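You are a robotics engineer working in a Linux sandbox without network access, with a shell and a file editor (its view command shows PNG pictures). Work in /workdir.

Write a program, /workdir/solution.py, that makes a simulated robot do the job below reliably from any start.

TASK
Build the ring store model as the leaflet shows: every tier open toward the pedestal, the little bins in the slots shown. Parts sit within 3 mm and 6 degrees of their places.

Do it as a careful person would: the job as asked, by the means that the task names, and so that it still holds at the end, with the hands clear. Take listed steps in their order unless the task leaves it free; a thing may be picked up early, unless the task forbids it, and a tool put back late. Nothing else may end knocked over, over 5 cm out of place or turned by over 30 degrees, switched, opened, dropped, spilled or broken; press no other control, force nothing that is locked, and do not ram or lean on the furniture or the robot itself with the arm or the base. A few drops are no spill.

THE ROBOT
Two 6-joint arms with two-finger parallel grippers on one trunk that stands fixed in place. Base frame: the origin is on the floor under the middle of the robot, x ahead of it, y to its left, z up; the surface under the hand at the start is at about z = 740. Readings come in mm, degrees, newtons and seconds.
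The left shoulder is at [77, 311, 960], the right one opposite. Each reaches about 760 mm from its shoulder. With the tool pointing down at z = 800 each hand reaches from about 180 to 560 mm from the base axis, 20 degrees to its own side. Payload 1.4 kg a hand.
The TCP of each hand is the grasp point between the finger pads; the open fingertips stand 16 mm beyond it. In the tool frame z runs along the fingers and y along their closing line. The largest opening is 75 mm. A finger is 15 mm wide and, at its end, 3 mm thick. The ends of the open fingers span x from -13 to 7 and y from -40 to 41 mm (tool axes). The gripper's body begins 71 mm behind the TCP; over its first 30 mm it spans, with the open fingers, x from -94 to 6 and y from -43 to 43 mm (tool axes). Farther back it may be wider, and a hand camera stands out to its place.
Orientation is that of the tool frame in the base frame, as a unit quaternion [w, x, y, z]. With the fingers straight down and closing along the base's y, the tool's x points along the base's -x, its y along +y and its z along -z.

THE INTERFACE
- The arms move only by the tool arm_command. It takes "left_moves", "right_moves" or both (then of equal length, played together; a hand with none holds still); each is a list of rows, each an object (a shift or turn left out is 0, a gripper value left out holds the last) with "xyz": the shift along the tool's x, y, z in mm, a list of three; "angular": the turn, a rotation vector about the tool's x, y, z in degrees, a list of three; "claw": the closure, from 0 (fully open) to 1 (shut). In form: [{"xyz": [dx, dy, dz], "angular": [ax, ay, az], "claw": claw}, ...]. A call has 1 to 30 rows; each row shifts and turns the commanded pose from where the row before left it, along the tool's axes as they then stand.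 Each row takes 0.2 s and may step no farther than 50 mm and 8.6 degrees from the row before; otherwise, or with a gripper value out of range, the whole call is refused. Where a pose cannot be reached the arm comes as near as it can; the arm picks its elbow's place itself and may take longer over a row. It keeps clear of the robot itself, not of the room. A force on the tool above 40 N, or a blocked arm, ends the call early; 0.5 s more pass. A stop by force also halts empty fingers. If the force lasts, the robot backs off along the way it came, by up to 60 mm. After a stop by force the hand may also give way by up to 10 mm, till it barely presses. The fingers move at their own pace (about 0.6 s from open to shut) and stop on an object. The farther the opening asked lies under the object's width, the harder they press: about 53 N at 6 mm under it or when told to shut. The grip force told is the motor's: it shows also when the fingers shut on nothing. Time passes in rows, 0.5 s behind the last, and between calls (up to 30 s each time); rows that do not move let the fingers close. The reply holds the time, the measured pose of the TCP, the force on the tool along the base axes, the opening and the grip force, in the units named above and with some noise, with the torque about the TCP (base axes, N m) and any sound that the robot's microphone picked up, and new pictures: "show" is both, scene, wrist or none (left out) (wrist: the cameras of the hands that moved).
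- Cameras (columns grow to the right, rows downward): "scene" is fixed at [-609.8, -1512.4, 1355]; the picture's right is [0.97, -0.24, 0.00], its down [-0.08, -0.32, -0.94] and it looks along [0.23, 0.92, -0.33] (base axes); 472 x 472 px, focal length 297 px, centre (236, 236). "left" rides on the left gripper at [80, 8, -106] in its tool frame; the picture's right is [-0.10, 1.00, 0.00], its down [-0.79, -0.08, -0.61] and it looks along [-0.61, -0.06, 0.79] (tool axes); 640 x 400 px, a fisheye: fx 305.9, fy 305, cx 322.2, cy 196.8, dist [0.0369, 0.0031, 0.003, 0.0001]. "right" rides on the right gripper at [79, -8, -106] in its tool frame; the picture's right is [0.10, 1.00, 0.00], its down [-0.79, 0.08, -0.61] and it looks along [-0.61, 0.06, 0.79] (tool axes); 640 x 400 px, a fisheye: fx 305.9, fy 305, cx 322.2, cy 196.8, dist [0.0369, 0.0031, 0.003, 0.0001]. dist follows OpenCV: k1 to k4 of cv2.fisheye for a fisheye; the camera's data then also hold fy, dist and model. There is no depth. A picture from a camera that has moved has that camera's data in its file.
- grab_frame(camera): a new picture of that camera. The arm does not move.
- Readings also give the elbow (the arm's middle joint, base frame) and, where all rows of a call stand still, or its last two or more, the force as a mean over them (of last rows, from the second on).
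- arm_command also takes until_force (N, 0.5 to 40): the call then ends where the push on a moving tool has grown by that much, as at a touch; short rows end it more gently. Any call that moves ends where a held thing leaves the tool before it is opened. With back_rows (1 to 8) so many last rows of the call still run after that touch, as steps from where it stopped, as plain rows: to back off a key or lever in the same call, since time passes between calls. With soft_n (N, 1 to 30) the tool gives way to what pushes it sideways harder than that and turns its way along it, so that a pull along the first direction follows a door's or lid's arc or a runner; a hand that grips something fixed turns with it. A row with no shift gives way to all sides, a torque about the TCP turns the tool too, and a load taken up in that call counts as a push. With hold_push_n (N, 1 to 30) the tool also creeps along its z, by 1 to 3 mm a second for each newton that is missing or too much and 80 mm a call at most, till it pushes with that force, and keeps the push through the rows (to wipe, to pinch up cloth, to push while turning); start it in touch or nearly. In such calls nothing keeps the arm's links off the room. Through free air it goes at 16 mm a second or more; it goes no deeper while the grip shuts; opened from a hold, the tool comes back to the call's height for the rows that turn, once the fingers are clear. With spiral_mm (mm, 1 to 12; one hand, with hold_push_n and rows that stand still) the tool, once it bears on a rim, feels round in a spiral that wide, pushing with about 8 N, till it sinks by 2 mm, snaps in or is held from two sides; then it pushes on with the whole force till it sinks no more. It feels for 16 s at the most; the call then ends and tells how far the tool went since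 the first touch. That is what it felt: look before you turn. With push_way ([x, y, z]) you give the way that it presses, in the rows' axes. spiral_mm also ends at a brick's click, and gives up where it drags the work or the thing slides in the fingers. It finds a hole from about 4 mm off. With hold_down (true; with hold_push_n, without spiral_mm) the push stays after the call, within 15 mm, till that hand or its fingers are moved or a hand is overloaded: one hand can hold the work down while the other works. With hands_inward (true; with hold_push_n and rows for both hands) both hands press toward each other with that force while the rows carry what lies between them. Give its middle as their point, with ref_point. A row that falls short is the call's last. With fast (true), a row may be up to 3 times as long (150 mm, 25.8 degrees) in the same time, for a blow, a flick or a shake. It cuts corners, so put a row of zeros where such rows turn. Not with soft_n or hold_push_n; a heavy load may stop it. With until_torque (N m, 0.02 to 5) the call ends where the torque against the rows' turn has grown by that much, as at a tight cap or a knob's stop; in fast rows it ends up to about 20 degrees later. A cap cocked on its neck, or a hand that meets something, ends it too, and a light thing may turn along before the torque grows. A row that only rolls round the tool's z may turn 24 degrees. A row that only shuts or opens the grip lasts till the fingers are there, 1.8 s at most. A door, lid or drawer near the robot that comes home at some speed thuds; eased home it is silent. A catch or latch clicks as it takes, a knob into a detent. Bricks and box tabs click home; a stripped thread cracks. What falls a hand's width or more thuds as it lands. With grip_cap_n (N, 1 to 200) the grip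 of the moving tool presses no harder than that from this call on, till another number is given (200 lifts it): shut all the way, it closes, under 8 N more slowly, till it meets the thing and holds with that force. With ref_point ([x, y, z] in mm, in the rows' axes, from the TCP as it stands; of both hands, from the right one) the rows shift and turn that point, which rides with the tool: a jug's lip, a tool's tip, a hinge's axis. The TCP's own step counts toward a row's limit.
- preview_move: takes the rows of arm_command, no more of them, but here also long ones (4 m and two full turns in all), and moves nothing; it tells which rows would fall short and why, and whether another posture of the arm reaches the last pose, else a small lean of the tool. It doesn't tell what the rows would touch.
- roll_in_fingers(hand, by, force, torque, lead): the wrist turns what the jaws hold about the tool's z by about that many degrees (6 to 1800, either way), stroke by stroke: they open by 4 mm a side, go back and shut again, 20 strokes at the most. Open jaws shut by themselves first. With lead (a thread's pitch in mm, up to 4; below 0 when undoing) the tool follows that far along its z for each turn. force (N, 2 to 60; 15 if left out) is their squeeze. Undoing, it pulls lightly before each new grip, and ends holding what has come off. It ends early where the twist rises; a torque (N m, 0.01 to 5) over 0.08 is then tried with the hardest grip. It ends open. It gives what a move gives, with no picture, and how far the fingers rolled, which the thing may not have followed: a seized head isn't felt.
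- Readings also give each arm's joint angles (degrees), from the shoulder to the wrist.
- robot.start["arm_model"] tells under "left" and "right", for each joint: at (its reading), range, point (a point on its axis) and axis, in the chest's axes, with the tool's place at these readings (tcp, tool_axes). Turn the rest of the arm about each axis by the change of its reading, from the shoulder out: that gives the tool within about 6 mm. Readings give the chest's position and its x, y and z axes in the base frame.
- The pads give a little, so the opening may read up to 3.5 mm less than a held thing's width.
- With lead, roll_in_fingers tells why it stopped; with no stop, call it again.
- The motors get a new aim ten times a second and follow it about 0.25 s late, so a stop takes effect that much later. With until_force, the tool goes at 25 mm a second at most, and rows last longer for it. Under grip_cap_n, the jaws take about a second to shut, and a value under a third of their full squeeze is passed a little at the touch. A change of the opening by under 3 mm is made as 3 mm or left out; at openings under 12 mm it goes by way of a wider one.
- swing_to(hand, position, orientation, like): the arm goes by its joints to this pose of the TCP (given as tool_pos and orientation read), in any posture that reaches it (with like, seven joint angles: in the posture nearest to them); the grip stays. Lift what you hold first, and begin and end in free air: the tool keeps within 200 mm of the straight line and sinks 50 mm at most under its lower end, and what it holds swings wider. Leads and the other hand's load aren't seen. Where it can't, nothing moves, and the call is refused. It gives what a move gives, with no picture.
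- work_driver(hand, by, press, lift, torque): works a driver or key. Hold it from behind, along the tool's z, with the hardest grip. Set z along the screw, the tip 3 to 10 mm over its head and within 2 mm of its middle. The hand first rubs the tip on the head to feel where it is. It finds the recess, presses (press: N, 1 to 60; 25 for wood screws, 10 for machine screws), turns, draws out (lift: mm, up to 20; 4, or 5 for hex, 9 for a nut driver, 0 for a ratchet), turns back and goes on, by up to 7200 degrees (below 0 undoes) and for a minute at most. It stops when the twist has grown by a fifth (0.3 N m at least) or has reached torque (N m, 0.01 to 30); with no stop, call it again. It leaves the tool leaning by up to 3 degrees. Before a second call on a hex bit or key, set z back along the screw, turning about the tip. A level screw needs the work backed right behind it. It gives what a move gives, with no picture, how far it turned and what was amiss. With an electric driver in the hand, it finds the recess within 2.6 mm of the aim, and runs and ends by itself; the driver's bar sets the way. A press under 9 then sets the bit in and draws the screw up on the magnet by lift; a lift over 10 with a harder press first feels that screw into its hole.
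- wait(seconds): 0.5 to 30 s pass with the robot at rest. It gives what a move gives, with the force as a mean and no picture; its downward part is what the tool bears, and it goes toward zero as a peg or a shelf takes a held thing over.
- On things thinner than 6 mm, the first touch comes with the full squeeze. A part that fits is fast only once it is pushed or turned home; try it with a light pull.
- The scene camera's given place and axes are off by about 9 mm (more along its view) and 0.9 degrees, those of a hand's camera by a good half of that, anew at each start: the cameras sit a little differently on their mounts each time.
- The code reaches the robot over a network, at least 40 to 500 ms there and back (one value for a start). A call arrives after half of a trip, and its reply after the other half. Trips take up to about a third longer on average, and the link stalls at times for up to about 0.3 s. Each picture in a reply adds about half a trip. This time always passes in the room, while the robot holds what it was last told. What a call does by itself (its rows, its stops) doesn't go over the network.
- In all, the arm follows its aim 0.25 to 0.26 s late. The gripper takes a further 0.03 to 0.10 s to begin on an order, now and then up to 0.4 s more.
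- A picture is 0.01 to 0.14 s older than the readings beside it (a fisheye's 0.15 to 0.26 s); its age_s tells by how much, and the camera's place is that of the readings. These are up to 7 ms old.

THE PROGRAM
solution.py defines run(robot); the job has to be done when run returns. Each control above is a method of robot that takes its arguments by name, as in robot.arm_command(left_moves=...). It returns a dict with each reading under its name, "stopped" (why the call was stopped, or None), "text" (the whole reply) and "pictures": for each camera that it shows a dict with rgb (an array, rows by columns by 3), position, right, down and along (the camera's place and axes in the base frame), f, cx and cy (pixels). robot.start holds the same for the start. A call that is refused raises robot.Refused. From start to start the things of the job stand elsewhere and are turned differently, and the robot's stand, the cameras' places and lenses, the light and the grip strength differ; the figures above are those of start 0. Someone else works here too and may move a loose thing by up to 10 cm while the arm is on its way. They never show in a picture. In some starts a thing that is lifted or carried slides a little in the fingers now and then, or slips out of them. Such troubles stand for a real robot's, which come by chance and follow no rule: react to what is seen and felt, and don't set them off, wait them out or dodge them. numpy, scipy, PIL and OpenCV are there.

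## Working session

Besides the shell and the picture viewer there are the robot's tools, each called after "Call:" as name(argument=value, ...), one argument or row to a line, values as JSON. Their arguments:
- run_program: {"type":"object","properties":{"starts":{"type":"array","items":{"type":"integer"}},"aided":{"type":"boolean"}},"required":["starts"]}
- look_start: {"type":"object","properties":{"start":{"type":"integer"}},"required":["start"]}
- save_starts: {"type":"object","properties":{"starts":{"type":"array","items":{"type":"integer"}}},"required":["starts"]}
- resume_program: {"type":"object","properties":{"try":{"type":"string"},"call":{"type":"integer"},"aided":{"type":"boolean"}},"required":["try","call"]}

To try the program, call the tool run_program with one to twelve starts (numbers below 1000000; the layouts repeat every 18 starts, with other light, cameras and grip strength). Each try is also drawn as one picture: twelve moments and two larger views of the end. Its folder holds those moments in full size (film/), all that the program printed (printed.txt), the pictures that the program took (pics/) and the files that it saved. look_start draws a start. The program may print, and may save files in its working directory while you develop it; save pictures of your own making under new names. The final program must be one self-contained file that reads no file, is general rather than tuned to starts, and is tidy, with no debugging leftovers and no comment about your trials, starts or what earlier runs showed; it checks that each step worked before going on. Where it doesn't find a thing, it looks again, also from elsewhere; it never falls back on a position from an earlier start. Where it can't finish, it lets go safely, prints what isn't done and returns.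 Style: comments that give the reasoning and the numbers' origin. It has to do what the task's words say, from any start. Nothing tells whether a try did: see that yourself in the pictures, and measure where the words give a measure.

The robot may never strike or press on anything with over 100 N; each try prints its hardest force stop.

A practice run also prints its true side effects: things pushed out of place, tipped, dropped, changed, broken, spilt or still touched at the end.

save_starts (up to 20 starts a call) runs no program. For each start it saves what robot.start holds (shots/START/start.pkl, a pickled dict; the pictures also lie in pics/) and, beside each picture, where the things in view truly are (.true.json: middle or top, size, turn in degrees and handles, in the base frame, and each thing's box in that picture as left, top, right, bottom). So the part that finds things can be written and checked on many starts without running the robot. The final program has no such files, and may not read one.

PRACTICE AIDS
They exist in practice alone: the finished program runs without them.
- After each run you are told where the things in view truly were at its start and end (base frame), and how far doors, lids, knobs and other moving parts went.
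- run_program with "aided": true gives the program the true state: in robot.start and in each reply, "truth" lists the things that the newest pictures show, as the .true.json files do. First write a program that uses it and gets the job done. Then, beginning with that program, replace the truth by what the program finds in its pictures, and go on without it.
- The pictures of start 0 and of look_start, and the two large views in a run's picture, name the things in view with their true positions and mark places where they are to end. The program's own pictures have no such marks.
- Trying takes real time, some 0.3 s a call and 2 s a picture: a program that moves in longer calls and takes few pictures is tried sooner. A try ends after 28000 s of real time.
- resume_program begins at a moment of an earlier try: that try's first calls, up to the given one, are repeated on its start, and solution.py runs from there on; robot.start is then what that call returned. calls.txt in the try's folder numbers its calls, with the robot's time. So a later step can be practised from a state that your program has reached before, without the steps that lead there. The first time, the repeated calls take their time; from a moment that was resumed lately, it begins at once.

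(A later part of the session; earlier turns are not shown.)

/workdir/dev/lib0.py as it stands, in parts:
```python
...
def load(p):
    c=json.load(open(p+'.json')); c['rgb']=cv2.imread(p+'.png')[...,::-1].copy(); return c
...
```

```bash
cd /workdir && cat src/50_find.py src/55_plan.py
```

```text
# ---------------------------------------------------------------------------
# Finding things on the table
# ---------------------------------------------------------------------------

# For each kind: the tint in which it stands out, the grid (mm) and the turns that are tried.
Looks = namedtuple("Looks", "tint step yaws least")
LOOKS = {"base": Looks("yellow", 12, np.arange(0, 360, 6), 0.25),
         "leaflet": Looks("grey", 6, np.arange(-15, 15.1, 1.5), 0.35),
         "bin": Looks("blue", 5, np.arange(0, 180, 12), 0.45),
         "beam": Looks("orange", 10, np.arange(0, 360, 6), 0.42),
         "figure": Looks("orange", 5, np.arange(0, 360, 12), 0.28),
         "tier": Looks("grey", 4, np.arange(0, 360, 9), 0.25),
         "sign": Looks("grey", 4, np.arange(0, 180, 9), 0.45),
         "pedestal": Looks("grey", 3, np.zeros(1), 0.35)}
DEBUG = []


@lru_cache(maxsize=None)
def outlines(kind, elevation):
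    """For views from every 10 degrees round a shape: 90 of the edge points that show."""
    shape, rows = SHAPES[kind], []
    for azimuth in range(0, 360, 10):
        i = shape.showing(shape.centre + (rot(2, azimuth) @ rot(1, -elevation))[:3, 0] * 300)[0]
        if kind == "base":
            i = i[shape.kinds[i] == YELLOW]
        rows.append(i[np.linspace(0, len(i) - 1, 90).astype(int)] if len(i) else np.zeros(90, int))
    return np.array(rows)


def sweep(picture, kind, spots, yaws):
    """How well the picture's edges fit the kind standing at each spot and turned by each yaw."""
    shape, looks, eye = SHAPES[kind], LOOKS[kind], picture.pose[:3, 3]
    lines = picture.lines(looks.tint, 0.4 * looks.step)
    turns = np.array([rot(2, yaw)[:3, :3].T for yaw in yaws])
    scores = np.zeros((len(spots), len(yaws)))
    # Within a tile of 10 by 10 spots, the picture of each point moves in proportion.
    tiles = np.unique((spots - spots.min(0)) // (10 * looks.step), axis=0, return_inverse=True)[1].ravel()
    for tile in range(tiles.max() + 1):
        middle = spots[tiles == tile].mean(0)
        x, y, z = unit(eye - middle - [0, 0, shape.centre[2]])
        views = outlines(kind, 15 * round(np.arcsin(z) / RAD / 15))
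        i = views[np.rint((np.arctan2(y, x) / RAD - yaws) / 10).astype(int) % 36]
        points = shape.points[i] @ turns + middle
        pixels = picture.project(points)
        u, v = np.moveaxis(unit(picture.project(points + shape.tangents[i] @ turns) - pixels), -1, 0)
        expected = np.stack([u * u - v * v, 2 * u * v], -1)
        # Edges along the commonest direction and the rest must both fit, else the table's edge would do.
        along = np.sum(expected * unit(expected.mean(1, keepdims=True)), -1, keepdims=True) > 0
        weights = [expected * part / (part.sum(1, keepdims=True) + 1) for part in (along, ~along)]
        weights = np.stack(weights, -1).reshape(len(yaws), -1, 2).astype(np.float32)
        slopes = np.stack([picture.project(points + axis) - pixels for axis in np.eye(3)[:2]]).reshape(2, -1)
        where = (spots[tiles == tile] - middle)[:, :2].astype(np.float32) @ slopes.astype(np.float32)
        where += pixels.ravel().astype(np.float32)
        found = cv2.remap(lines, where.reshape(len(where), -1, 2), None, cv2.INTER_NEAREST)
        both = found.reshape(len(where), len(yaws), -1).transpose(1, 0, 2) @ weights
        scores[tiles == tile] = np.sqrt(both.clip(0).prod(-1)).T
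    return scores


def grid(low, high, step, z):
    x, y = np.meshgrid(*[np.arange(a, b + 1e-6, step) for a, b in zip(low, high)])
    return np.stack([x.ravel(), y.ravel(), np.full(x.size, z)], 1)


def guesses(picture, kind, spots, yaws, count):
    """The best distinct poses of a sweep, with their scores."""
    scores, found = sweep(picture, kind, spots, yaws), []
    step, period = LOOKS[kind].step, SYMMETRY.get(kind, 360)
    for _ in range(count):
        i, j = np.unravel_index(scores.argmax(), scores.shape)
        found.append((scores[i, j], upright(*spots[i], yaws[j])))
        near = np.linalg.norm(spots - spots[i], axis=1) < 4.5 * step
        scores[np.ix_(near, np.abs(wrap(yaws - yaws[j], period)) < 25)] = -1
    return found


def match(picture, kind, pose, others):
    """How well edges of the right direction lie where the thing should show them: 0 in clutter, 1 at best."""
    edges = Edges(picture, [(SHAPES[kind], pose)], others)
    if len(edges) < 12:
        return 0.0
    lines = picture.lines("grey" if kind in ("base", "figure") else LOOKS[kind].tint, 0.7)
    found = cv2.remap(lines, edges.pixels[None].astype(np.float32), None, cv2.INTER_LINEAR)[0]
    u, v = edges.along.T
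    return float(np.mean(found[:, 0] * (u * u - v * v) + found[:, 1] * 2 * u * v))


class Sighting:
    """A thing fitted to one picture, starting within `off` mm and `tilt` degrees of where it is."""

    def __init__(self, picture, kind, pose, others=(), off=5.0, tilt=0.5):
        shape, middle = SHAPES[kind], shift(*SHAPES[kind].centre)
        turn = 0.01 if kind == "pedestal" else off / shape.radius / RAD
        reaches = (20, 14, 9, 6, 4, 3, 2)
        if tilt < 1:
            spans, steps = (off, off, off / 2, 0, 0, turn), (off / 4, off / 4, off / 2, 1, 1, turn / 2)
            pose = search(picture, [(shape, pose)], others, pose @ middle, spans, steps)[0] @ pose
            reaches = (4, 3, 2)
        fit = track(picture, [(shape, pose)], others, pose @ middle, (off, off, off, tilt, tilt, turn), reaches)
        self.picture, self.score, self.count = picture, fit.score, fit.count
        self.match = match(picture, kind, fit.move @ pose, others)
        self.seen = inverse(picture.pose) @ fit.move @ pose
        # Besides the fit's own doubt: the arm's model holds to 0.7 mm and 0.2 degrees, and
        # a shape that is 0.4 mm too large or small seems nearer or farther.
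        depth = apply(inverse(self.seen @ middle), [0, 0, 0]) * 0.4 / shape.radius
        doubt = np.linalg.inv(fit.information + 1e-4 * np.eye(6)) + np.diag([0.5] * 3 + [0.04] * 3)
        doubt[:3, :3] += np.outer(depth, depth)
        self.weight = np.linalg.cholesky(np.linalg.inv(doubt)).T

    @property
    def pose(self):
        return self.picture.pose @ self.seen


def level_of(kind):
    return TABLE_Z + PLATE * (kind == "base")


class Thing:
    def __init__(self, kind, pose, sightings=()):
        self.kind, self.shape, self.sightings = kind, SHAPES[kind], list(sightings)
        self.failed = {}
        self.pose = upright(*pose[:2, 3], level_of(kind), yaw_of(pose))

    @property
    def item(self):
        return self.shape, self.pose

    @property
    def match(self):
        """The sightings' mean match; a thing that few pictures confirm counts for less."""
        return sum(s.match for s in self.sightings) / (len(self.sightings) + 0.2)


# How far the entries of Arm.errors are expected to be off.
ERROR_SIZES = np.array([3.0] * 6 + [0.4] * 6 + [8.0] * 3 + [1.2] * 3 + [8.0] * 3 + [0.8] * 3)


def calibrate(arms, things, pictures):
    """Finds the arms' errors and the things' places that best explain all sightings of upright things."""
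    owners, sightings = zip(*[(n, s) for n, thing in enumerate(things) for s in thing.sightings])
    cameras = [pictures.index(s.picture) for s in sightings]
    middles = np.array([shift(*things[n].shape.centre) for n in owners])
    seen = np.array([s.seen for s in sightings]) @ middles
    weights = np.array([s.weight for s in sightings])

    @lru_cache(maxsize=8)
    def camera_poses(errors):
        errors = np.reshape(errors, (-1, 24))
        return np.array([p.arm.camera_pose(p.q, p.lag, errors[arms.index(p.arm)]) for p in pictures])

    def places(x):
        return np.array([upright(a, b, level_of(t.kind), yaw) for t, (a, b, yaw) in zip(things, x[48:].reshape(-1, 3))])

    def misses(x):
        E = inverse(places(x)[list(owners)] @ middles) @ camera_poses(tuple(x[:48]))[cameras] @ seen
        turn = (E[:, [2, 0, 1], [1, 2, 0]] - E[:, [1, 2, 0], [2, 0, 1]]) / 2 / RAD
        miss = np.einsum("nij,nj->ni", weights, np.hstack([E[:, :3, 3], turn]))
        # A sighting that misses by far is a wrong fit; it must not pull in proportion.
        miss /= (1 + np.sum(miss ** 2, 1, keepdims=True) / 16) ** 0.3
        return np.r_[miss.ravel(), x[:48] / np.tile(ERROR_SIZES, 2)]

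    start = np.r_[arms[0].errors, arms[1].errors, np.ravel([[*t.pose[:2, 3], yaw_of(t.pose)] for t in things])]
    x = least_squares(misses, start, method="lm", ftol=1e-4, x_scale="jac").x
    arms[0].errors, arms[1].errors = x[:24], x[24:48]
    for thing, pose in zip(things, places(x)):
        thing.pose = pose
    for picture, pose in zip(pictures, camera_poses(tuple(x[:48]))):
        picture.pose = pose
    return misses(x)[:-48].reshape(-1, 6)


def sight_base(picture):
    """The base in a picture whose camera may be off by several degrees, or None."""
    found = guesses(picture, "base", grid((260, -360), (660, 360), 12, level_of("base")), LOOKS["base"].yaws, 3)
    sightings = [Sighting(picture, "base", pose, off=20, tilt=4) for score, pose in found if score > 0.06]
    best = max(sightings, key=lambda s: s.score, default=None)
    # Right fits score 0.7 or more; a fit that is one tower off gets about 0.55.
    return best if best and best.score > 0.67 and best.count > 300 else None


def gap(a, b):
    return np.linalg.norm(a[:2, 3] - b[:2, 3])


def alike(kind, a, b, within):
    return gap(a, b) < 1.5 * within and abs(wrap(yaw_of(a) - yaw_of(b), SYMMETRY.get(kind, 360))) < 14


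def clear_view(picture, kind, points, others=()):
    """Which points the picture shows from near enough and from well above; the leaflet is large and upright."""
    rays = picture.pose[:3, 3] - points
    good = (np.linalg.norm(rays, axis=1) < 550) & (unit(rays)[:, 2] > 0.4) | (kind == "leaflet")
    good[good] = picture.shows(points[good], others)
    return good


def sight_all(pictures, kind, pose, others, off):
    """Sightings of a thing in the (at most four) pictures that show the most of it, the nearest first."""
    shape = SHAPES[kind]
    points = apply(pose, shape.points[::len(shape.points) // 40])
    ranked = sorted(((clear_view(p, kind, points, others).mean(), np.linalg.norm(p.pose[:3, 3] - pose[:3, 3]), n)
                     for n, p in enumerate(pictures)), key=lambda view: -view[0] ** 2 / view[1])
    return [Sighting(pictures[n], kind, pose, others, off) for share, _, n in ranked[:4] if share > 0.4]


def free_spots(spots, kind, known):
    """Spots where a thing of this kind could stand without running into a known one."""
    shape = SHAPES[kind]
    room = 0 if kind == "beam" else 0.8 * np.minimum(-shape.low, shape.high)[:2].min()
    for thing in known:
        local = apply(inverse(thing.pose), spots)[:, :2]
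        if thing.kind != "beam":
            spots = spots[np.maximum(thing.shape.low[:2] - local, local - thing.shape.high[:2]).max(1) > room]
    return spots


def find(kind, count, pictures, known, low, high):
    """Up to `count` more things of a kind between two corners of the table."""
    shape, looks, others = SHAPES[kind], LOOKS[kind], [thing.item for thing in known]
    area, proposals = free_spots(grid(low, high, looks.step, TABLE_Z), kind, known), []
    # Each spot is tried in the four nearest pictures that show it.
    middles = area + shape.centre * UP
    ranges = np.array([np.where(clear_view(p, kind, middles), np.linalg.norm(middles - p.pose[:3, 3], axis=1), np.inf)
                       for p in pictures])
    for picture, near in zip(pictures, np.isfinite(ranges) & (ranges <= np.sort(ranges, 0)[:4][-1])):
        spots = area[near]
        # Only spots with edges about them are worth a sweep.
        busy = cv2.blur(np.linalg.norm(picture.lines(looks.tint, 0.4 * looks.step), axis=2), (41, 41))
        u, v = picture.project(spots + shape.centre * UP).astype(int).T
        spots = spots[busy[v, u] > (0.05 if looks.tint == "grey" else 0.01)]
        if len(spots):
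            proposals += [(*guess, picture) for guess in guesses(picture, kind, spots, looks.yaws, 3 * count + 2)]
    tried, found = [], []
    for _, pose, picture in sorted(proposals, key=lambda proposal: -proposal[0]):
        if len(tried) < 20 + 10 * count and not any(alike(kind, pose, other, looks.step) for other in tried):
            tried.append(pose)
            first = Sighting(picture, kind, pose, others, 1.2 * looks.step)
            if first.match > 0.8 * looks.least and not any(alike(kind, first.pose, t.pose, 6) for t in found):
                # A tier looks much the same when turned half round, so both ways compete.
                for turn in (0, 180) if kind == "tier" else (0,):
                    found.append(Thing(kind, first.pose @ rot(2, turn)))
                    found[-1].sightings = sight_all(pictures, kind, found[-1].pose, others, 6) or [first][turn:]
    best = []
    for thing in sorted(found, key=lambda thing: -thing.match):
        if DEBUG: DEBUG.append((kind, round(thing.match * 100), len(thing.sightings), thing.pose[:2, 3].astype(int), all(gap(thing.pose, t.pose) > 1.1 * shape.radius for t in best)))
        if len(best) < count and thing.match > looks.least and all(gap(thing.pose, t.pose) > 1.1 * shape.radius for t in best):
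            best.append(thing)
    return best


# ---------------------------------------------------------------------------
# Planning: which arm takes a part, how, and by which way
# ---------------------------------------------------------------------------

HOVER = 60.0        # height from which the hand looks at a part before it comes down
LOW_HOVER = 32.0    # the least such height, at which the fingertips just clear the part
BIN_RISE = 50.0     # a bin has to come in over its tier's studs

# `hand` is the hand's pose in the part's frame. The fingers come down in the pose `pick` at the opening
# `entry` and meet the part at `width`; with an entry below the width they spread against a bin's walls.
Grasp = namedtuple("Grasp", "hand pick entry width cost balls")


def grasps_of(kind):
    grasps = []

    def add(point, yaws, pad, width, play, cost, pitches=(-30, -20, -10, 0, 10, 20, 25, 30, 35, 40, 45, 50), skew=0):
        """`pad(pitch)` is the point of the finger pads, in tool x and z, that goes to `point`.

        With a skew the hand comes down askew, and the closing fingers turn the part into line.
        """
        entry = min(width + 2 * play, OPEN)
        for yaw, pitch, turn in product(yaws, pitches, {skew, -skew}):
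            x, z = pad(pitch)
            hand, pick = (shift(*point) @ hand_down(yaw + a, pitch) @ shift(-x, 0, -z) for a in (0, turn))
            balls = hand_balls(max(entry, width)).copy()
            if play < 0:    # what is inside the bin can touch nothing else
                balls[apply(hand, balls[:, :3])[:, 2] < 31, 3] = -50
            # Steep hands keep the camera clear of things and give it the better view.
            grasps.append(Grasp(hand, pick, entry, width, cost + ((pitch - 10) / 45) ** 2, balls))

    def tip(ahead):
        return lambda pitch: (-1 - ahead(pitch) * np.cos(pitch * RAD), 16 - ahead(pitch) * np.sin(pitch * RAD))

    far = (40, 45, 50)
    if kind == "tier":
        add((0, 0, 36), (90, -90), lambda pitch: (-7, 0), 58, 8, 0)
        for side in (-1, 1):
            add((0, 16 * side, 33), (-90 * side,), lambda pitch: (-3, 6), 58, 8, 0.8, far)
            add((24.5 * side, 0, 30), (0, 180), lambda pitch: (-3, 6), 44, 8, 0.8)
    elif kind == "bin":
        # A finger flares to one side, so its tip stands off the middle to leave equal room at the rim.
        add((0, 0, 14), (90, -90), tip(lambda pitch: 0.31 * pitch - 6), 19, -6.5, 0, range(-20, 46, 5))
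        add((0, 0, 17), (0, 180), tip(lambda pitch: 0.25 * pitch - 5), 39, -8, 0.6, range(-10, 41, 5))
        add((0, 0, 25), (90, -90), lambda pitch: (-3, 6), 37, 10, 1)
        add((0, 0, 25), (0, 180), lambda pitch: (-3, 6), 56, 9, 1)
        add((0, 0, 25), (90, -90), lambda pitch: (-3, 6), 37, 17, 2, far, skew=22)
    elif kind == "beam":
        for angle, x in ((-35, 18), (-35, 0), (-17.5, 0), (0, 0), (17.5, 0), (35, 0), (35, -18)):
            point = apply(shift(0, -164.7, 0) @ rot(2, angle), [x, 165.8 if angle % 35 else 164.7, 9])
            add(point, (angle, angle + 180), lambda pitch: (-1.5, 13), 9, 9, (abs(angle) + abs(x)) / 50)
            add(point + 4 * UP, (angle, angle + 180), lambda pitch: (-1.5, 13), 9, 22, 4, far, skew=30)
    elif kind == "sign":
        add((0, 0, 38), (90, -90), lambda pitch: (-3, 6), 59, 8, 0)
        add((0, 0, 36), (0, 180), lambda pitch: (-3, 6), 5, 10, 0.7)
        add((0, 0, 36), (0, 180), lambda pitch: (-3, 6), 5, 22, 2, far, skew=25)
    elif kind == "pedestal":
        add((0, 0, 46), range(0, 360, 15), lambda pitch: (-3, 6), 31, 10, 0)
    elif kind == "figure":
        add((0, -11.9, 66.8), (90, -90), lambda pitch: (-4, 4), 18, 10, 0)
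        add((0, 4.2, 67), (0, 180), lambda pitch: (-3, 6), 48, 8, 0.8)
        add((0, -11.9, 66.8), (90, -90), lambda pitch: (-4, 4), 18, 22, 2, far, skew=20)
    return grasps


@lru_cache(maxsize=None)
def hand_balls(opening):
    """Balls that fill the hand and wrist: tool x, y, z, radius, and the room that each must have."""
    balls = [(x, y, -70, 16, 7) for x in (-86, -58, -30, -3) for y in (-46, -16, 16, 46)]
    balls += [(-44, 0, -110, 33, 7), (-44, 0, -140, 33, 7), (-44, 0, -170, 42, 7)]
    balls += [(85, y, -113, 22, 7) for y in (-8, 8)] + [(55, 0, -115, 14, 7), (25, 0, -115, 14, 7)]
    for z, count in ((14.3, 2), (5, 3), (-5, 4), (-17, 4), (-30, 4), (-44, 5)):
        near, far, thick = (np.interp(-z, -FINGER_CUTS[:, 0], FINGER_CUTS[:, k]) for k in (1, 2, 3))
        for x, radius in zip(np.linspace(near - thick / 2, far + thick / 3, count), np.linspace(1 / 2, 1 / 3, count) * thick):
            balls += [(x, side * (opening / 2 + radius), z, radius, 2) for side in (-1, 1)]
    return np.array(balls)


class Room:
    """Distances to the table and to the things on it, each taken as solid from its top down.

    A pose that is clear of them is also clear all the way up from there.
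    """

    LEVELS = TABLE_Z + np.r_[0:60:3, 60:160:4, 160:290:16].astype(np.float32)

    def __init__(self, things, low=(100, -850), high=(950, 750), cell=4.0):
        self.low, self.cell = np.array(low, float), cell
        self.size = np.ceil((np.array(high) - low) / cell).astype(int)
        tops = np.full(self.size, TABLE_Z, np.float32)
        for thing in things:
            planes = thing.shape.planes @ inverse(thing.pose)
            for corners, faces in zip(thing.shape.solids, thing.shape.faces):
                cells = self.cells(apply(thing.pose, corners))
                (i0, j0), (i1, j1) = cells.min(0), cells.max(0) + 1
                xy = self.low + cell * np.moveaxis(np.mgrid[i0:i1, j0:j1], 0, -1)
                up, free = planes[faces, 2], -xy @ planes[faces, :2].T - planes[faces, 3]
                z = (free + 0.5 * cell * np.sqrt(np.abs(1 - up * up))) / np.where(np.abs(up) < 1e-4, 1e-4, up)
                top, bottom = z[..., up > -1e-4].min(-1), z[..., up <= -1e-4].max(-1)
                tops[i0:i1, j0:j1] = np.maximum(tops[i0:i1, j0:j1], np.where(top > bottom, top, 0))
        self.across = np.zeros((*self.size, len(self.LEVELS)), np.float32)
        for k, level in enumerate(self.LEVELS[:-1]):
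            self.across[..., k + 1] = cv2.distanceTransform(np.uint8(tops <= level + 0.5), cv2.DIST_L2, 5).clip(0, 999) * cell

    @classmethod
    def about(cls, things, pose):
        """A finer one for the reach of a hand round one place."""
        near = [thing for thing in things if gap(thing.pose, pose) < 300 + thing.shape.radius]
        return cls(near, pose[:2, 3] - 300, pose[:2, 3] + 300, 2.0)

    def cells(self, points):
        return np.rint((points[..., :2] - self.low) / self.cell).astype(int).clip(0, self.size - 1)

    def distance(self, points):
        i, j = np.moveaxis(self.cells(points), -1, 0)
        above = (points[..., 2:].astype(np.float32) - self.LEVELS).clip(0)
        return np.sqrt((self.across[i, j] ** 2 + above ** 2).min(-1))


def body_distance(points):
    """Distance to the robot's own cross beam, shoulders and mast, at the size at which its controller avoids them."""
    x, y, z = np.moveaxis(points, -1, 0)
    beam = np.linalg.norm(np.stack([x - 165, np.abs(y) - 505, z - 868]).clip(0), axis=0)
    shoulders = np.hypot((np.hypot(x - 60, np.abs(y) - 300) - 65).clip(0), (z - 980).clip(0))
    return np.minimum(np.minimum(beam, shoulders), np.hypot(x, y) - 70)


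def leeway(arm, q, balls, room):
    """For joint angles: the least room that any ball has, as a multiple of what it must have."""
    def placed(T):
        return (balls[..., :3] @ T[..., :3, :3].swapaxes(-1, -2)) + T[..., None, :3, 3]

    true = placed(arm.hand_at(q))
    body = np.minimum(body_distance(true), body_distance(placed(tool_pose(arm.side, q))))
    return np.minimum((room.distance(true) - balls[..., 3]) / balls[..., 4], (body - balls[..., 3]) / 5).min(-1)


def rate(arm, hands, balls, rise, room):
    """Cost of each hand pose (by part pose and grasp): 0 is easy, infinite is impossible."""
    q = arm.joints_for(hands)
    slack = np.minimum(joint_room(q), joint_room(arm.joints_for(shift(0, 0, rise) @ hands)))
    costs = np.where(slack > 1, (1 - slack / 25).clip(0) ** 2, np.inf)
    i, j = np.nonzero(slack > 1)
    if room is not None and len(i):
        free = leeway(arm, q[i, j], balls[j], room)
        costs[i, j] += np.where(free > 1, 1.5 * (1 - (free - 1) / 3).clip(0) ** 2, np.inf)
    return costs


Move = namedtuple("Move", "cost thing arm grasp goal place")


class Planner:
    """Chooses the next move. `things` is everything on the table, built or loose."""

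    def __init__(self, arms, things):
        self.arms, self.things = arms, things
        # The table's edges are not measured; it is there wherever the kit lay.
        corners = np.vstack([apply(t.pose, t.shape.corners)[:, :2] for t in things if t.kind != "leaflet"])
        self.table = ConvexHull(corners).equations

    def without(self, *some):
        return [thing for thing in self.things if thing not in some]

    def options(self, kind, poses, room, picking=False, rise=LOW_HOVER):
        """Costs by pose, arm and grasp."""
        hands = poses[:, None] @ np.array([grasp.pick if picking else grasp.hand for grasp in GRASPS[kind]])
        balls = np.array([grasp.balls for grasp in GRASPS[kind]])
        return np.stack([rate(arm, hands, balls, rise, room) for arm in self.arms], 1)

    def picks(self, thing, *ignored):
        room = Room.about(self.without(thing, *ignored), thing.pose)
        costs = self.options(thing.kind, thing.pose[None], room, True)[0] + [grasp.cost for grasp in GRASPS[thing.kind]]
        for (a, g), penalty in thing.failed.items():
            costs[a, g] += penalty
        return costs

    def places(self, kind, goal):
        """For each arm and grasp, the cost of the best of the goal's equal poses, and that pose."""
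        poses = goal @ rot(2, np.arange(0, 360, max(SYMMETRY.get(kind, 360), 15)))
        costs = self.options(kind, poses, Room.about(self.things, goal), rise=BIN_RISE if kind == "bin" else LOW_HOVER)
        return costs.min(0), poses[costs.argmin(0)]

    def next_move(self, loose, goals):
        """The best move toward having one of the loose things at one of the goals (a dict by place)."""
        kind = loose[0].kind
        picks = {thing: self.picks(thing) for thing in loose}
        places = {place: self.places(kind, goal) for place, goal in goals.items()}
        moves = []
        for thing in loose:
            for place, (costs, poses) in places.items():
                a, g = np.unravel_index((picks[thing] + costs).argmin(), costs.shape)
                moves.append(Move(picks[thing][a, g] + costs[a, g], thing, self.arms[a], GRASPS[kind][g], poses[a, g], place))
        best = min(moves, key=lambda move: move.cost)
        if best.cost > 2.5:
            onward = min((costs for costs, _ in places.values()), key=np.min)
            for thing in sorted(loose, key=lambda thing: picks[thing].min())[:3]:
                best = min(best, self.relay(thing, picks[thing], onward), key=lambda move: move.cost)
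        return best

    def spots(self, thing, room):
        """Poses on the table with 25 mm of room all round."""
        points = grid((230, -640), (620, 600), 30, TABLE_Z)
        turns = rot(2, np.arange(0, SYMMETRY.get(thing.kind, 360), 15))
        poses = (np.array([shift(*point) for point in points])[:, None] @ turns).reshape(-1, 4, 4)
        outline = apply(poses, thing.shape.corners[ConvexHull(thing.shape.corners[:, :2]).vertices])
        inner = apply(poses, thing.shape.points[::len(thing.shape.points) // 25])
        i, j = np.moveaxis(room.cells(np.concatenate([outline, inner], 1)), -1, 0)
        on_table = (outline[..., :2] @ self.table[:, :2].T + self.table[:, 2]).max((1, 2)) < 0
        return poses[on_table & (room.across[i, j, 1].min(1) > 25)]

    def relay(self, thing, picks, onward):
        """A move to a spot on the table from which the thing can be taken in a better way."""
        room, grasps = Room(self.without(thing), cell=3.0), GRASPS[thing.kind]
        poses = self.spots(thing, room)
        onward = onward + [grasp.cost for grasp in grasps]
        extra = 1 + np.linalg.norm(poses[:, :2, 3] - thing.pose[:2, 3], axis=1) / 600
        # Reach alone is quick to rate; only the best spots are then checked for room.
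        for check in (None, room):
            costs = self.options(thing.kind, poses, check)
            total = (costs + picks).min((1, 2)) + (costs + onward).min((1, 2)) + extra
            best = np.argsort(total)[:120]
            poses, costs, total, extra = poses[best], costs[best], total[best], extra[best]
        a, g = np.unravel_index((costs[0] + picks).argmin(), picks.shape)
        return Move(total[0], thing, self.arms[a], grasps[g], poses[0], None)


GRASPS = {kind: grasps_of(kind) for kind in SHAPES}
```

```bash
cd /workdir && for f in dev/dev.py dev/tfind.py dev/tplan.py dev/surv.py dev/draw.py dev/ph.py dev/old.py solution.py summ.py; do echo "#### $f"; cat $f; done; ls runs
```

```text
#### dev/dev.py
import os; os.environ["OMP_NUM_THREADS"]=os.environ["OPENBLAS_NUM_THREADS"]="1"
import glob,pickle,json,sys,os,time
for _f in sorted(glob.glob('/workdir/src/[1-9]*.py')): exec(compile(open(_f).read(),_f,'exec'))
exec(open('/workdir/dev/draw.py').read())
class Fake:
    def __init__(s,r): s.start=r
def truth(s):
    th={}
    for f in glob.glob(f'/workdir/shots/{s%18}/pics/*.true.json'):
        for t in json.load(open(f))['things']: th[(t['name'],tuple(t['centre']))]=t
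    out=[]
    for t in th.values():
        k=t['name'].split()[1]; T=upright(*t['centre'][:2],TABLE_Z+(PLATE if k=='base' else 0),t['yaw'])
        out.append((k,T@shift(0,5.5,0) if k=='tier' else T))
    return out
def loadsurvey(d):
    L=pickle.load(open(d+'/survey.pkl','rb')); st=pickle.load(open('/workdir/shots/0/start.pkl','rb')); arms={h:Arm(Fake(st),h) for h in SIDES}
    def pic(e):
        a=arms[e['h']]; a.q=e['q']; a.aim=e['q']+e['lag']; a.width=e['w']; a.reply={'pictures':{e['h']:e['pic']}}; return Picture(a)
    for e in L[:2]:
        p=pic(e); a=p.arm; p.cover=[]; items=[(finger_shape(75),a.hand)]; body=[(Shape([box(-102,16,-70,70,-95,-45)],spacing=50),a.hand)]
        D,s=search(p,items,body,a.hand,(12,10,12,0,0,0),(1.5,1,1.5,1,1,1)); F=track(p,[(finger_shape(75),D@a.hand)],body,a.hand,(3,3,3,.25,.25,.25),(4,3,2))
        a.eye=inverse(F.move@D@a.hand)@p.pose
    return arms,[pic(e) for e in L[2:]]
SURV={int(d.split('start')[1]):d for d in sorted(glob.glob('/workdir/runs/*')) if os.path.exists(d+'/survey.pkl')}
def calibrated(s):
    arms,P=loadsurvey(SURV[s]); arms=list(arms.values()); S=[x for x in map(sight_base,P) if x]
    base=Thing('base',max(S,key=lambda x:x.count).pose,S); m=calibrate(arms,[base],P); return arms,P,base,m
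cv2.setNumThreads(1)
#### dev/tfind.py
exec(open('/workdir/dev/dev.py').read())
KIT={'leaflet':1,'bin':7,'beam':1,'figure':1,'tier':9,'sign':1,'pedestal':1}
for s in [int(a) for a in sys.argv[1:]] or list(SURV):
    arms,P,base,m=calibrated(s); TR=truth(s); print('==',s); known=[base]; line=''
    for kind,count in KIT.items():
        t=time.time(); DEBUG[:]=[0]
        lo,hi=((540,base.pose[1,3]-120),(900,base.pose[1,3]+120)) if kind=='leaflet' else ((170,-760),(820,650))
        f=find(kind,count,P,known,lo,hi); known+=f; D=[d for d in DEBUG[1:] if d[4]]
        line+=f"{kind} {len(f)} {time.time()-t:.0f}s [{D[min(count,len(D))-1][1] if D else ''}/{D[count][1] if len(D)>count else '-'}]  "
    t=time.time(); m=calibrate(arms,known,P); print(line,'rms',np.sqrt((m**2).mean(0)).round(1),round(time.time()-t))
    A=np.array([T[:2,3] for k,T in TR]); G=base.pose@inverse([T for k,T in TR if k=='base'][0]); Bm=[]
    for k,T in TR: c=min([x for x in known if x.kind==k],key=lambda x:gap(x.pose,G@T)); Bm.append((*c.pose[:2,3],wrap(yaw_of(c.pose)-yaw_of(G@T),SYMMETRY.get(k,360))))
    Bm=np.array(Bm); M=cv2.estimateAffinePartial2D(A,Bm[:,:2].copy(),method=cv2.LMEDS)[0]; print('   xy err',np.linalg.norm(A@M[:,:2].T+M[:,2]-Bm[:,:2],axis=1).round(0),'scale',round(np.hypot(*M[0,:2]),4),'yaw',np.abs(Bm[:,2]).max().round(1))
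    G=np.eye(4); G[:2,:2]=M[:,:2]/np.hypot(*M[0,:2]); G[:2,3]=M[:,2]
    pickle.dump([(x.kind,inverse(G)@x.pose) for x in known],open(f'dev/lay{s}.pkl','wb'))
    print('   ',[(x.kind,*map(int,(inverse(G)@x.pose)[:2,3]),int(yaw_of(inverse(G)@x.pose))) for x in known if x.kind not in('tier','bin','base')])
#### dev/tplan.py
exec(open('/workdir/dev/dev.py').read())
def steps():
    plan=[(0,2),(1,2),(0,1,2)]
    for level in range(3):
        yield 'tier',[tower_place(t,level) for t in range(3)]
        yield 'bin',[tower_place(t,level)@BIN_IN_TIER for t in plan[level]]
    yield 'beam',[RING@shift(0,164.7,117)]
    yield 'sign',[SIGN_PLACE]
    yield 'pedestal',[RING]
    yield 'figure',[RING@shift(0,0,48.4)]
def gname(m):
    H=m.grasp.hand; return f"{m.arm.name[0].upper()}w{m.grasp.width}y{wrap(yaw_of(H@rot(1,180))):.0f}p{np.arcsin(-H[2,0])/RAD:.0f}{'' if np.allclose(H,m.grasp.pick) else 'S'}{'o' if m.thing.kind=='bin' and m.grasp.entry>m.grasp.width else ''}"
for s in map(int,sys.argv[1:]):
    st=pickle.load(open('/workdir/shots/0/start.pkl','rb')); arms=[Arm(Fake(st),h) for h in SIDES]
    things=[Thing(k,T) for k,T in pickle.load(open(f'/workdir/dev/lay{s}.pkl','rb'))]; base=things[0]; loose=things[2:]; pl=Planner(arms,things); t=time.time(); out=[]
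    for kind,places in steps():
        goals={n:base.pose@P for n,P in enumerate(places)}; tries=0
        while goals:
            m=pl.next_move([x for x in loose if x.kind==kind],goals); tries+=1
            if not np.isfinite(m.cost) or tries>8:
                x=[x for x in loose if x.kind==kind][0]; n=next(iter(goals))
                out.append(f"\n  !!FAIL {kind} at {x.pose[:2,3]} {yaw_of(x.pose):.0f} pick {pl.picks(x).min():.1f} place {pl.places(kind,goals[n])[0].min():.1f}\n"); m=Move(0,x,None,None,goals[n],n)
            elif m.cost>1.9 or m.place is None: out.append(f"{'>' if m.place is None else ''}{kind[:2]}:{gname(m)}={m.cost:.1f}")
            m.thing.pose=m.goal
            if m.place is not None: loose.remove(m.thing); del goals[m.place]
    print(s,f'{time.time()-t:.0f}s',' '.join(out))
#### dev/surv.py
# turn towards the middle, radius, height, pitch, twist
SURVEY=[(-50,300,930,0,35),(0,240,930,0,0),(50,280,930,0,-10),(62,400,930,5,-40),(48,450,900,5,-70),(38,480,940,15,0),(30,440,900,0,65),
        (15,390,940,5,20),(0,500,950,20,10),(-22,420,940,8,40)]
def polar(side,turn,radius,z,pitch,twist):
    return shift(60,300*side,z)@rot(2,-side*turn)@shift(radius,0,0)@hand_down(-side*twist,pitch)
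#### dev/draw.py
np.set_printoptions(precision=2,suppress=True,linewidth=170)
def draw(pic,groups,crop=None,size=None,k=2,gain=True):
    """groups: list of (items, others); flipped upright"""
    if crop is None: crop=(0,0,640,400)
    if isinstance(crop,str):
        a=np.vstack([pic.project(apply(T,sh.corners)) for sh,T in groups[0][0]]); c=(a.min(0)+a.max(0))/2; h=int((a.max(0)-a.min(0)).max()/2*float(crop)+8); crop=(int(c[0])-h,int(c[1])-h,int(c[0])+h,int(c[1])+h)
    if size: k=size/(crop[2]-crop[0])
    w,h=int(round((crop[2]-crop[0])*k)),int(round((crop[3]-crop[1])*k))
    M=np.array([[-k,0,k*crop[2]],[0,-k,k*crop[3]]],float)
    im=cv2.warpAffine(pic.rgb[...,::-1].copy(),M,(w,h),flags=cv2.INTER_CUBIC)
    im=np.clip(im*(235/max(np.percentile(im,99),1) if gain else 1),0,255).astype(np.uint8)
    for j,(items,others) in enumerate(groups):
        if not items: continue
        for p in Edges(pic,items,others).pixels@M[:,:2].T+M[:,2]: cv2.circle(im,(int(p[0]*16),int(p[1]*16)),10,[(0,0,255),(0,200,0),(255,0,255),(0,255,255)][j%4],-1,cv2.LINE_AA,4)
    return im
def label(im,t):
    cv2.putText(im,t,(4,16),0,.5,(0,0,0),3); cv2.putText(im,t,(4,16),0,.5,(0,255,255),1); return im
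def mosaic(ims,cols,name='/workdir/pics/a.png'):
    ims=list(ims)
    while len(ims)%cols: ims.append(np.zeros_like(ims[0]))
    cv2.imwrite(name,np.vstack([np.hstack(ims[i:i+cols]) for i in range(0,len(ims),cols)]))
#### dev/ph.py
exec(open('/workdir/dev/dev.py').read())
X3=pickle.load(open('/workdir/dev/x3.pkl','rb'))
EYE={'left':inverse(from_vector([6.52,4.09,-4.47,-.27,.87,.08]))@CAMERA_MOUNTS['left'],'right':inverse(from_vector([-5.23,-2.63,5.14,-.18,.37,-.16]))@CAMERA_MOUNTS['right']}
BASE=upright(445,-10,752,-90); IMS=[]
def arm3(robot,h):
    a=Arm(robot,h); a.errors=X3[h].copy(); a.eye=EYE[h]; return a
def say(a,tag,goal=None):
    r=a.reply; print(tag,'t',r['t'],'err',None if goal is None else (a.hand[:3,3]-goal[:3,3]).round(1),'f',a.force,'w',a.width,r[a.name+'_finger_force'],r['stopped'],[l for l in r['text'].split('\n') if not l.startswith(('left_','right_','chest','t:','left j','right j'))])
def joint(a,T,**k):
    q=a.joints_for(T); assert joint_room(q)>0,q; return a.follow([q],**k)
def locate(a,kind,T,others=(),span=8):
    pic=a.picture(); sh=SHAPES[kind]; fr=T@shift(*sh.centre)
    D,s=search(pic,[(sh,T)],others,fr,(span,span,span/2,0,0,6),(1.3,1.3,2,1,1,3)); T=D@T
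    F=track(pic,[(sh,T)],others,T@shift(*sh.centre),(3,3,3,.5,.5,3),(4,3,2)); T=F.move@T
    IMS.append(label(draw(pic,[([(sh,T)],others)],'1.4',400),f'{kind} {F.score:.2f}')); return T,F
def held(a,kind,G,others=(),wide=True):
    pic=a.picture(); sh=SHAPES[kind]; T=a.hand@G
    if wide: D,s=search(pic,[(sh,T)],others,a.hand,(4,2,4,0,4,0),(1,1,1,1,2,1)); T=D@T
    F=track(pic,[(sh,T)],others,a.hand,(2,1,2,.7,2,.7),(3,2,2)); return inverse(a.hand)@F.move@T,F
def site(a,items,others,frame,wide=True):
    pic=a.picture(); D=np.eye(4)
    if wide: D,s=search(pic,items,others,frame,(5,5,4,0,0,0),(1,1,2,1,1,1))
    F=track(pic,[(s,D@T) for s,T in items],others,D@frame,(3,3,3,.5,.5,.5),(4,3,2)); return F.move@D,F
def done(name='m'):
    if IMS: mosaic(IMS,4,name+'.png')
class S: pass
def resume(robot,f='st',h='left'):
    s=S(); s.__dict__.update(pickle.load(open(f'/workdir/dev/{f}.pkl','rb'))); a=arm3(robot,h); a.aim=s.aim; s.a=a; return s,a
def measure(s,tag,P,kind='tier',built=(),pic=False,wide=False):
    a=s.a; s.H,F=held(a,kind,s.H,[(sh,s.B@T) for sh,T in built],wide=wide); items=[(SHAPES['base'],s.B)]+[(sh,s.B@T) for sh,T in built]; me=[(SHAPES[kind],a.hand@s.H)]
    D,F2=site(a,items,me,s.B@P); s.B=D@s.B; rel=to_vector(inverse(s.B@P)@a.hand@s.H)
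    r=a.reply; print(f'{tag:8s} t',r['t'],'rel',rel,'held',to_vector(s.G@s.H)[[1,2,3]],'base',to_vector(inverse(BASE@P)@s.B@P)[[0,1,2,5]],'f',a.force,round(F.score,2),round(F2.score,2),[l for l in r['text'].split('\n') if not l.startswith(('left_','right_','chest','t:','left j','right j'))])
    if pic: IMS.append(label(draw(a.picture(),[(me,[(sh,D@T) for sh,T in items]),([(sh,D@T) for sh,T in items],me)],'1.7',400),tag))
    return rel
def push(s,force,rows=1,**k):
    a=s.a; way=(a.hand[:3,:3].T@-s.B[:3,2]).tolist()
    a.read(a.robot.arm_command(**{a.name+'_moves':[{'xyz':[0,0,0]}]*rows},hold_push_n=force,push_way=way,show='wrist',**k)); a.aim=a.q.copy()
#### dev/old.py
exec(open('/workdir/dev/ph.py').read())
class Fake:
    def __init__(s,r): s.start=r
def oldlog(f):
    sys.path.insert(0,'/workdir/dev'); import lib0; out=[]
    for e in pickle.load(open(f'/workdir/dev/{f}.pkl','rb')):
        if e['pic'] is None: continue
        h=e['h']; r=dict(e['r']); r['pictures']={h:e['pic']}; a=arm3(Fake(r),h); a.aim=lib0.ik(h,e['cp'],e['cR']); e['arm']=a; e['pic']=a.picture(); out.append(e)
    return out
#### solution.py
exec(open('/workdir/dev/dev.py').read()); exec(open('/workdir/dev/surv.py').read())
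def run(robot):
    arms=[Arm(robot,h) for h in SIDES]; log=[]
    for a in arms:
        log.append(dict(h=a.name,q=a.q.copy(),lag=a.aim-a.q,w=a.width,pic=robot.start['pictures'][a.name]))
        a.aim=a.joints_for(polar(a.side,-50,300,1000,0,0)); a.reset_aim()
    for a in arms:
        for v in SURVEY:
            r=a.follow([a.joints_for(polar(a.side,*v))],look=True)
            if r or 'out of reach' in a.reply['text']: print(v,r,a.reply['text'][-200:])
            log.append(dict(h=a.name,q=a.q.copy(),lag=a.aim-a.q,w=a.width,pic=a.reply['pictures'][a.name]))
        a.follow([a.joints_for(polar(a.side,-50,300,1000,0,0))])
    pickle.dump(log,open('survey.pkl','wb'))
#### summ.py
import json,glob,pickle
for s in range(18):
    th={}
    for f in glob.glob(f'shots/{s}/pics/*.true.json'):
        for t in json.load(open(f))['things']:
            th[(t['name'],tuple(t['centre']))]=t
    d=pickle.load(open(f'shots/{s}/start.pkl','rb'))
    print(s,'L',d['left_tool_pos'],'R',d['right_tool_pos'],d['chest position'])
    for n in sorted(set(k[0] for k in th)):
        print('   ',n,len([k for k in th if k[0]==n]),[(int(t['centre'][0]),int(t['centre'][1]),int(t['yaw'])) for k,t in th.items() if k[0]==n], set((t['centre'][2],tuple(t['size'])) for k,t in th.items() if k[0]==n))
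002_start1
003_start0
004_start0
005_start3
006_start3
007_start3
008_start3
009_start3
010_start3
011_start3
012_start3
013_start3
014_start3
015_start3
016_start3
017_start3
018_start3
019_start2
020_start0
020_start10
020_start11
020_start12
020_start13
020_start17
020_start4
020_start9
```

```bash
cd /workdir && ls runs/005_start3/pics runs/018_start3 runs/018_start3/* pics start0/pics | head -100; cat runs/018_start3/printed.txt | head -40
```

```text
runs/018_start3/calls.txt
runs/018_start3/film.png
runs/018_start3/m.png
runs/018_start3/printed.txt
runs/018_start3/solution.py

pics:
a.png
b.png
ov0.png
ov1.png
ov2.png
s0_left.png
s0_right.png

runs/005_start3/pics:
000_left.json
000_left.png
000_right.json
000_right.png
000_scene.json
000_scene.png
003_right.json
003_right.png
005_right.json
005_right.png
007_right.json
007_right.png
009_right.json
009_right.png
012_right.json
012_right.png
013_right.json
013_right.png
015_right.json
015_right.png
016_right.json
016_right.png
019_right.json
019_right.png
020_right.json
020_right.png
022_right.json
022_right.png
025_right.json
025_right.png
026_right.json
026_right.png
028_right.json
028_right.png
029_right.json
029_right.png
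032_left.json
032_left.png
034_left.json
034_left.png
035_left.json
035_left.png
037_left.json
037_left.png
038_left.json
038_left.png
040_left.json
040_left.png

runs/018_start3:
calls.txt
film
film.png
m.png
pics
printed.txt
solution.py

runs/018_start3/film:
00_0s.png
01_13s.png
02_36s.png
03_48s.png
04_62s.png
05_80s.png
06_93s.png
07_116s.png
08_133s.png
09_150s.png
10_182s.png
11_197s.png

runs/018_start3/pics:
000_left.json
000_left.png
000_right.json
000_right.png
000_scene.json
000_scene.png
005_right.json
005_right.png
010_right.json
010_right.png
013_right.json
inner30 [ 432.1  -361.4   742.95   -0.38    0.66 -110.75] 0.7529083031409888
down t 16.2 err [-3.   1.  -2.7] f [ 1.  -1.3  3.3] w 5.2 0.0 None []
grip t 22.2 err None f [-1.3 -0.1  2.9] w 16.7 0.0 None []
up t 25.5 err None f [-1.  -0.1 -4.5] w 16.7 0.1 None []
 held [ 0.16  2.44  1.09 -1.71 -0.42  0.21] 0.6526852266517794
 held [ 0.25  2.38  0.85 -1.59 -0.72  0.37] 0.6726962920685411 16.9
 after [ 1.58 -2.09  1.29 -0.6  -0.07  0.07]
inner0 [ 429.83 -362.09  747.68   -0.24   -0.02 -110.27] 0.7865603623884805
down t 56.3 err [-0.   0.8 -1. ] f [ 0.7 -0.6  2.5] w 5.9 0.0 None []
grip t 62.3 err None f [ 2.7 -1.6  3.2] w 20.3 0.0 None []
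up t 64.7 err None f [-0.8  1.2 -3.4] w 20.3 0.1 None []
 held [ 0.05  0.53  0.55 -0.67 -0.17 -0.11] 0.6960890973395641
 held [ 0.13  0.54  0.48 -0.51 -0.31 -0.21] 0.6980470556051447 20.3
 after [ 0.74 -1.48  0.95 -0.12 -0.1  -0.25]
innerL [ 435.98 -367.82  743.08    0.25    0.22 -111.  ] 0.7756200231334812
down t 93.5 err [-2.1 -0.2 -0.9] f [-0.3 -0.7  3.4] w 22.1 0.1 None []
grip t 99.5 err None f [-2.3 -0.4  3.4] w 37.4 0.2 None []
up t 101.8 err None f [ 0.2 -0.6 -4. ] w 37.4 0.1 None []
 held [ 1.88  0.31  1.04  0.22 -0.19  0.91] 0.6244426601393841
 held [ 2.26  0.3   1.    0.28 -1.47  1.39] 0.6593409067802651 37.4
 after [ 1.73 -2.92  0.1   0.06  0.23 -2.53]
front [ 423.14 -361.52  741.6    -0.41    0.66 -113.52] 0.7268214124961644
down t 133.1 err [-5.6  2.1 -3.8] f [ 0.1 -0.6  3.1] w 54.5 0.1 None []
grip t 134.7 err None f [-0.9 -1.   3.7] w 0.0 36.9 None []
up t 138.1 err None f [-0.6  1.3 -4.8] w 0.0 36.7 None []
 held [-2.31  0.62 -5.4  -1.34  0.19  0.03] 0.1694344610096389
 held [ -2.84  -8.92  -6.95 -10.31   0.56  -0.28] 0.29880002407487094 0.0
 after [ 0.66  1.95  0.65 -0.73  0.06 -0.3 ]
long [ 434.1  -368.53  742.98    0.19    0.14 -113.8 ] 0.772277354577664
down t 174.6 err [-1.4  2.2 -2.3] f [ 0.  -0.9  2.7] w 72.0 0.1 None []
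grip t 176.2 err None f [-0.5  0.4  1.3] w 0.0 29.6 None ['heard: crash']
up t 178.7 err None f [ 0.7  0.6 -2.5] w 0.0 29.2 None []
 held [-0.25  0.14 -2.95  0.43 -4.48  0.03] 0.17778979756980562
 held [-2.57 -0.79 -5.08  0.76 -8.99  0.52] 0.17598130018523903 0.0
 after [-2.43  5.82  0.9  -0.31  0.   -8.  ]
```

View /workdir/start0/pics/000_scene.png

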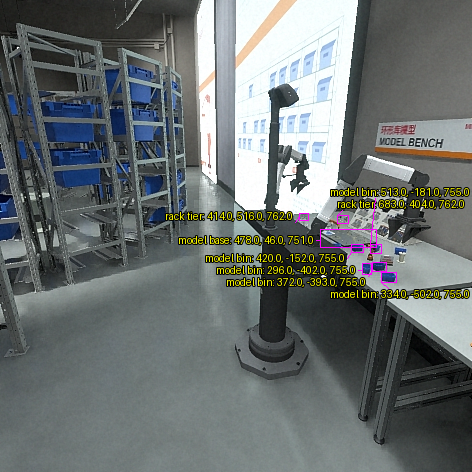

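```bash
cd /workdir && python -c "
import cv2,numpy as np,glob
fs=sorted(glob.glob('runs/005_start3/pics/0[0-9][0-9]_*.png'))[3:]
ims=[]
for f in fs:
    im=cv2.resize(cv2.rotate(cv2.imread(f),cv2.ROTATE_180),(320,200),interpolation=cv2.INTER_AREA); cv2.putText(im,f[-13:],(3,14),0,.5,(0,255,255),1); ims.append(im)
while len(ims)%4: ims.append(ims[0]*0)
cv2.imwrite('pics/a.png',np.vstack([np.hstack(ims[i:i+4]) for i in range(0,len(ims),4)]))
"
```

```text
(no output)
```

View /workdir/pics/a.png

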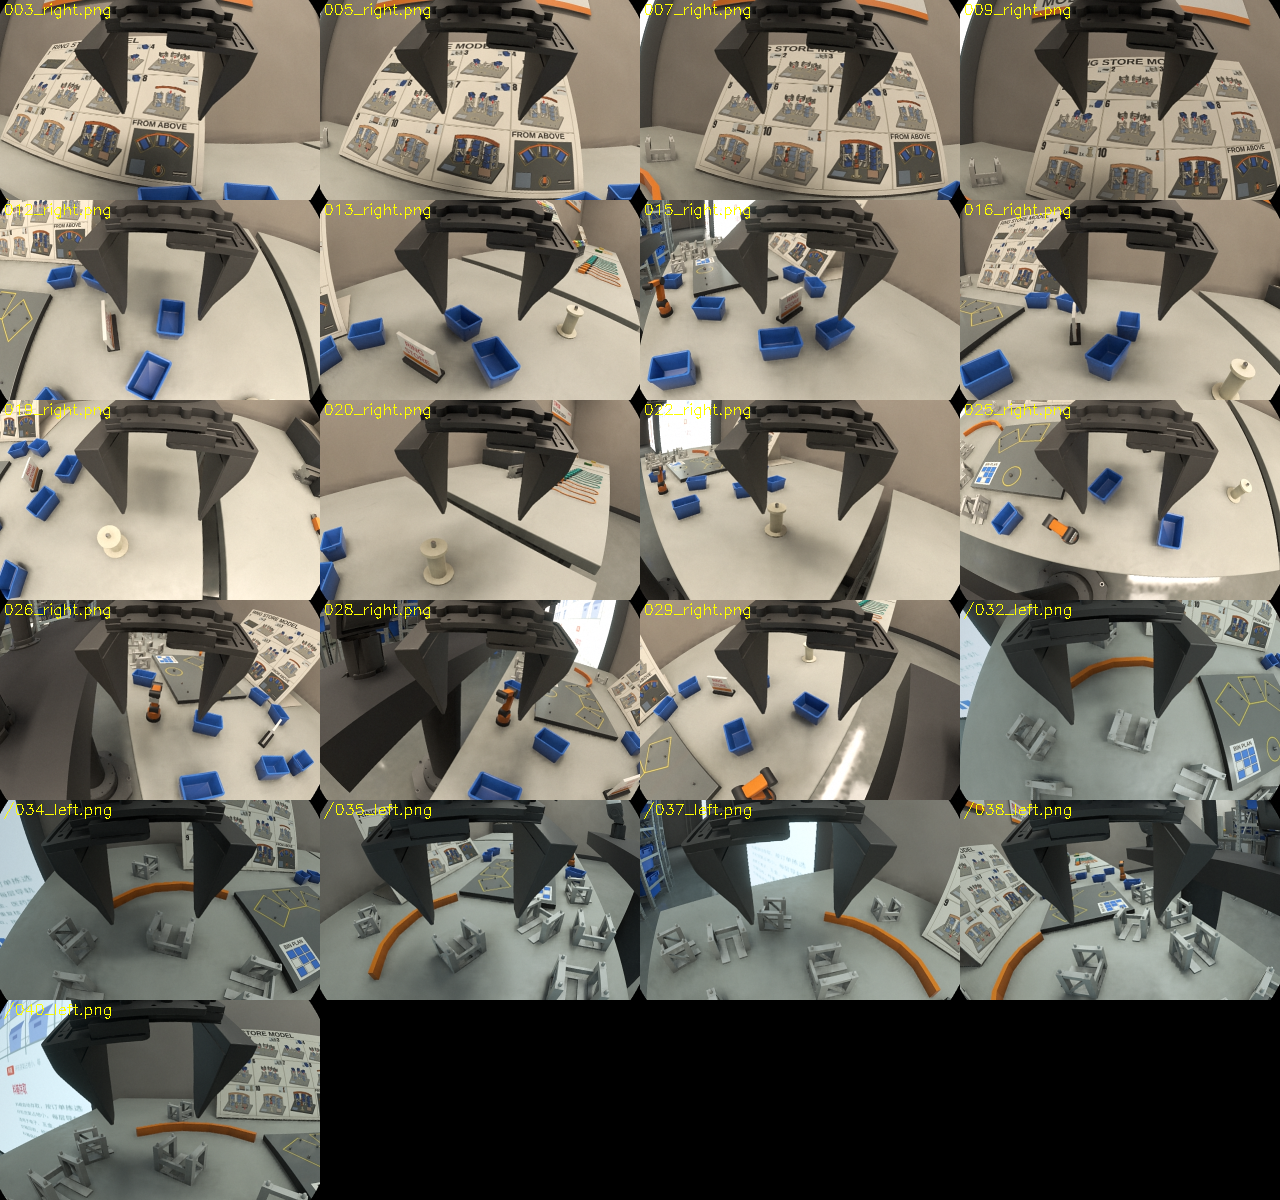

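```bash
cd /workdir && python -c "
import cv2,numpy as np,glob,json
f='runs/005_start3/pics/003_right.png'
j=json.load(open(f[:-3]+'json')); print(j)
im=cv2.imread(f)
K=np.array([[j['f'],0,j['cx']],[0,j['fy'],j['cy']],[0,0,1]]);D=np.array(j['dist'])
im2=cv2.rotate(im,cv2.ROTATE_180)
c=im2[230:400,150:420]
cv2.imwrite('pics/a.png',cv2.resize(c,None,fx=4.5,fy=4.5,interpolation=cv2.INTER_CUBIC))
"
```

```text
{'position': [487.9, -162.7, 856.1], 'right': [-0.0709, 0.9954, -0.0645], 'down': [0.049, 0.068, 0.9965], 'along': [0.9963, 0.0675, -0.0535], 'f': 305.9, 'cx': 322.2, 'cy': 196.8, 'fy': 305.0, 'dist': [0.0369, 0.0031, 0.003, 0.0001], 'model': 'fisheye', 'age_s': 0.194}
```

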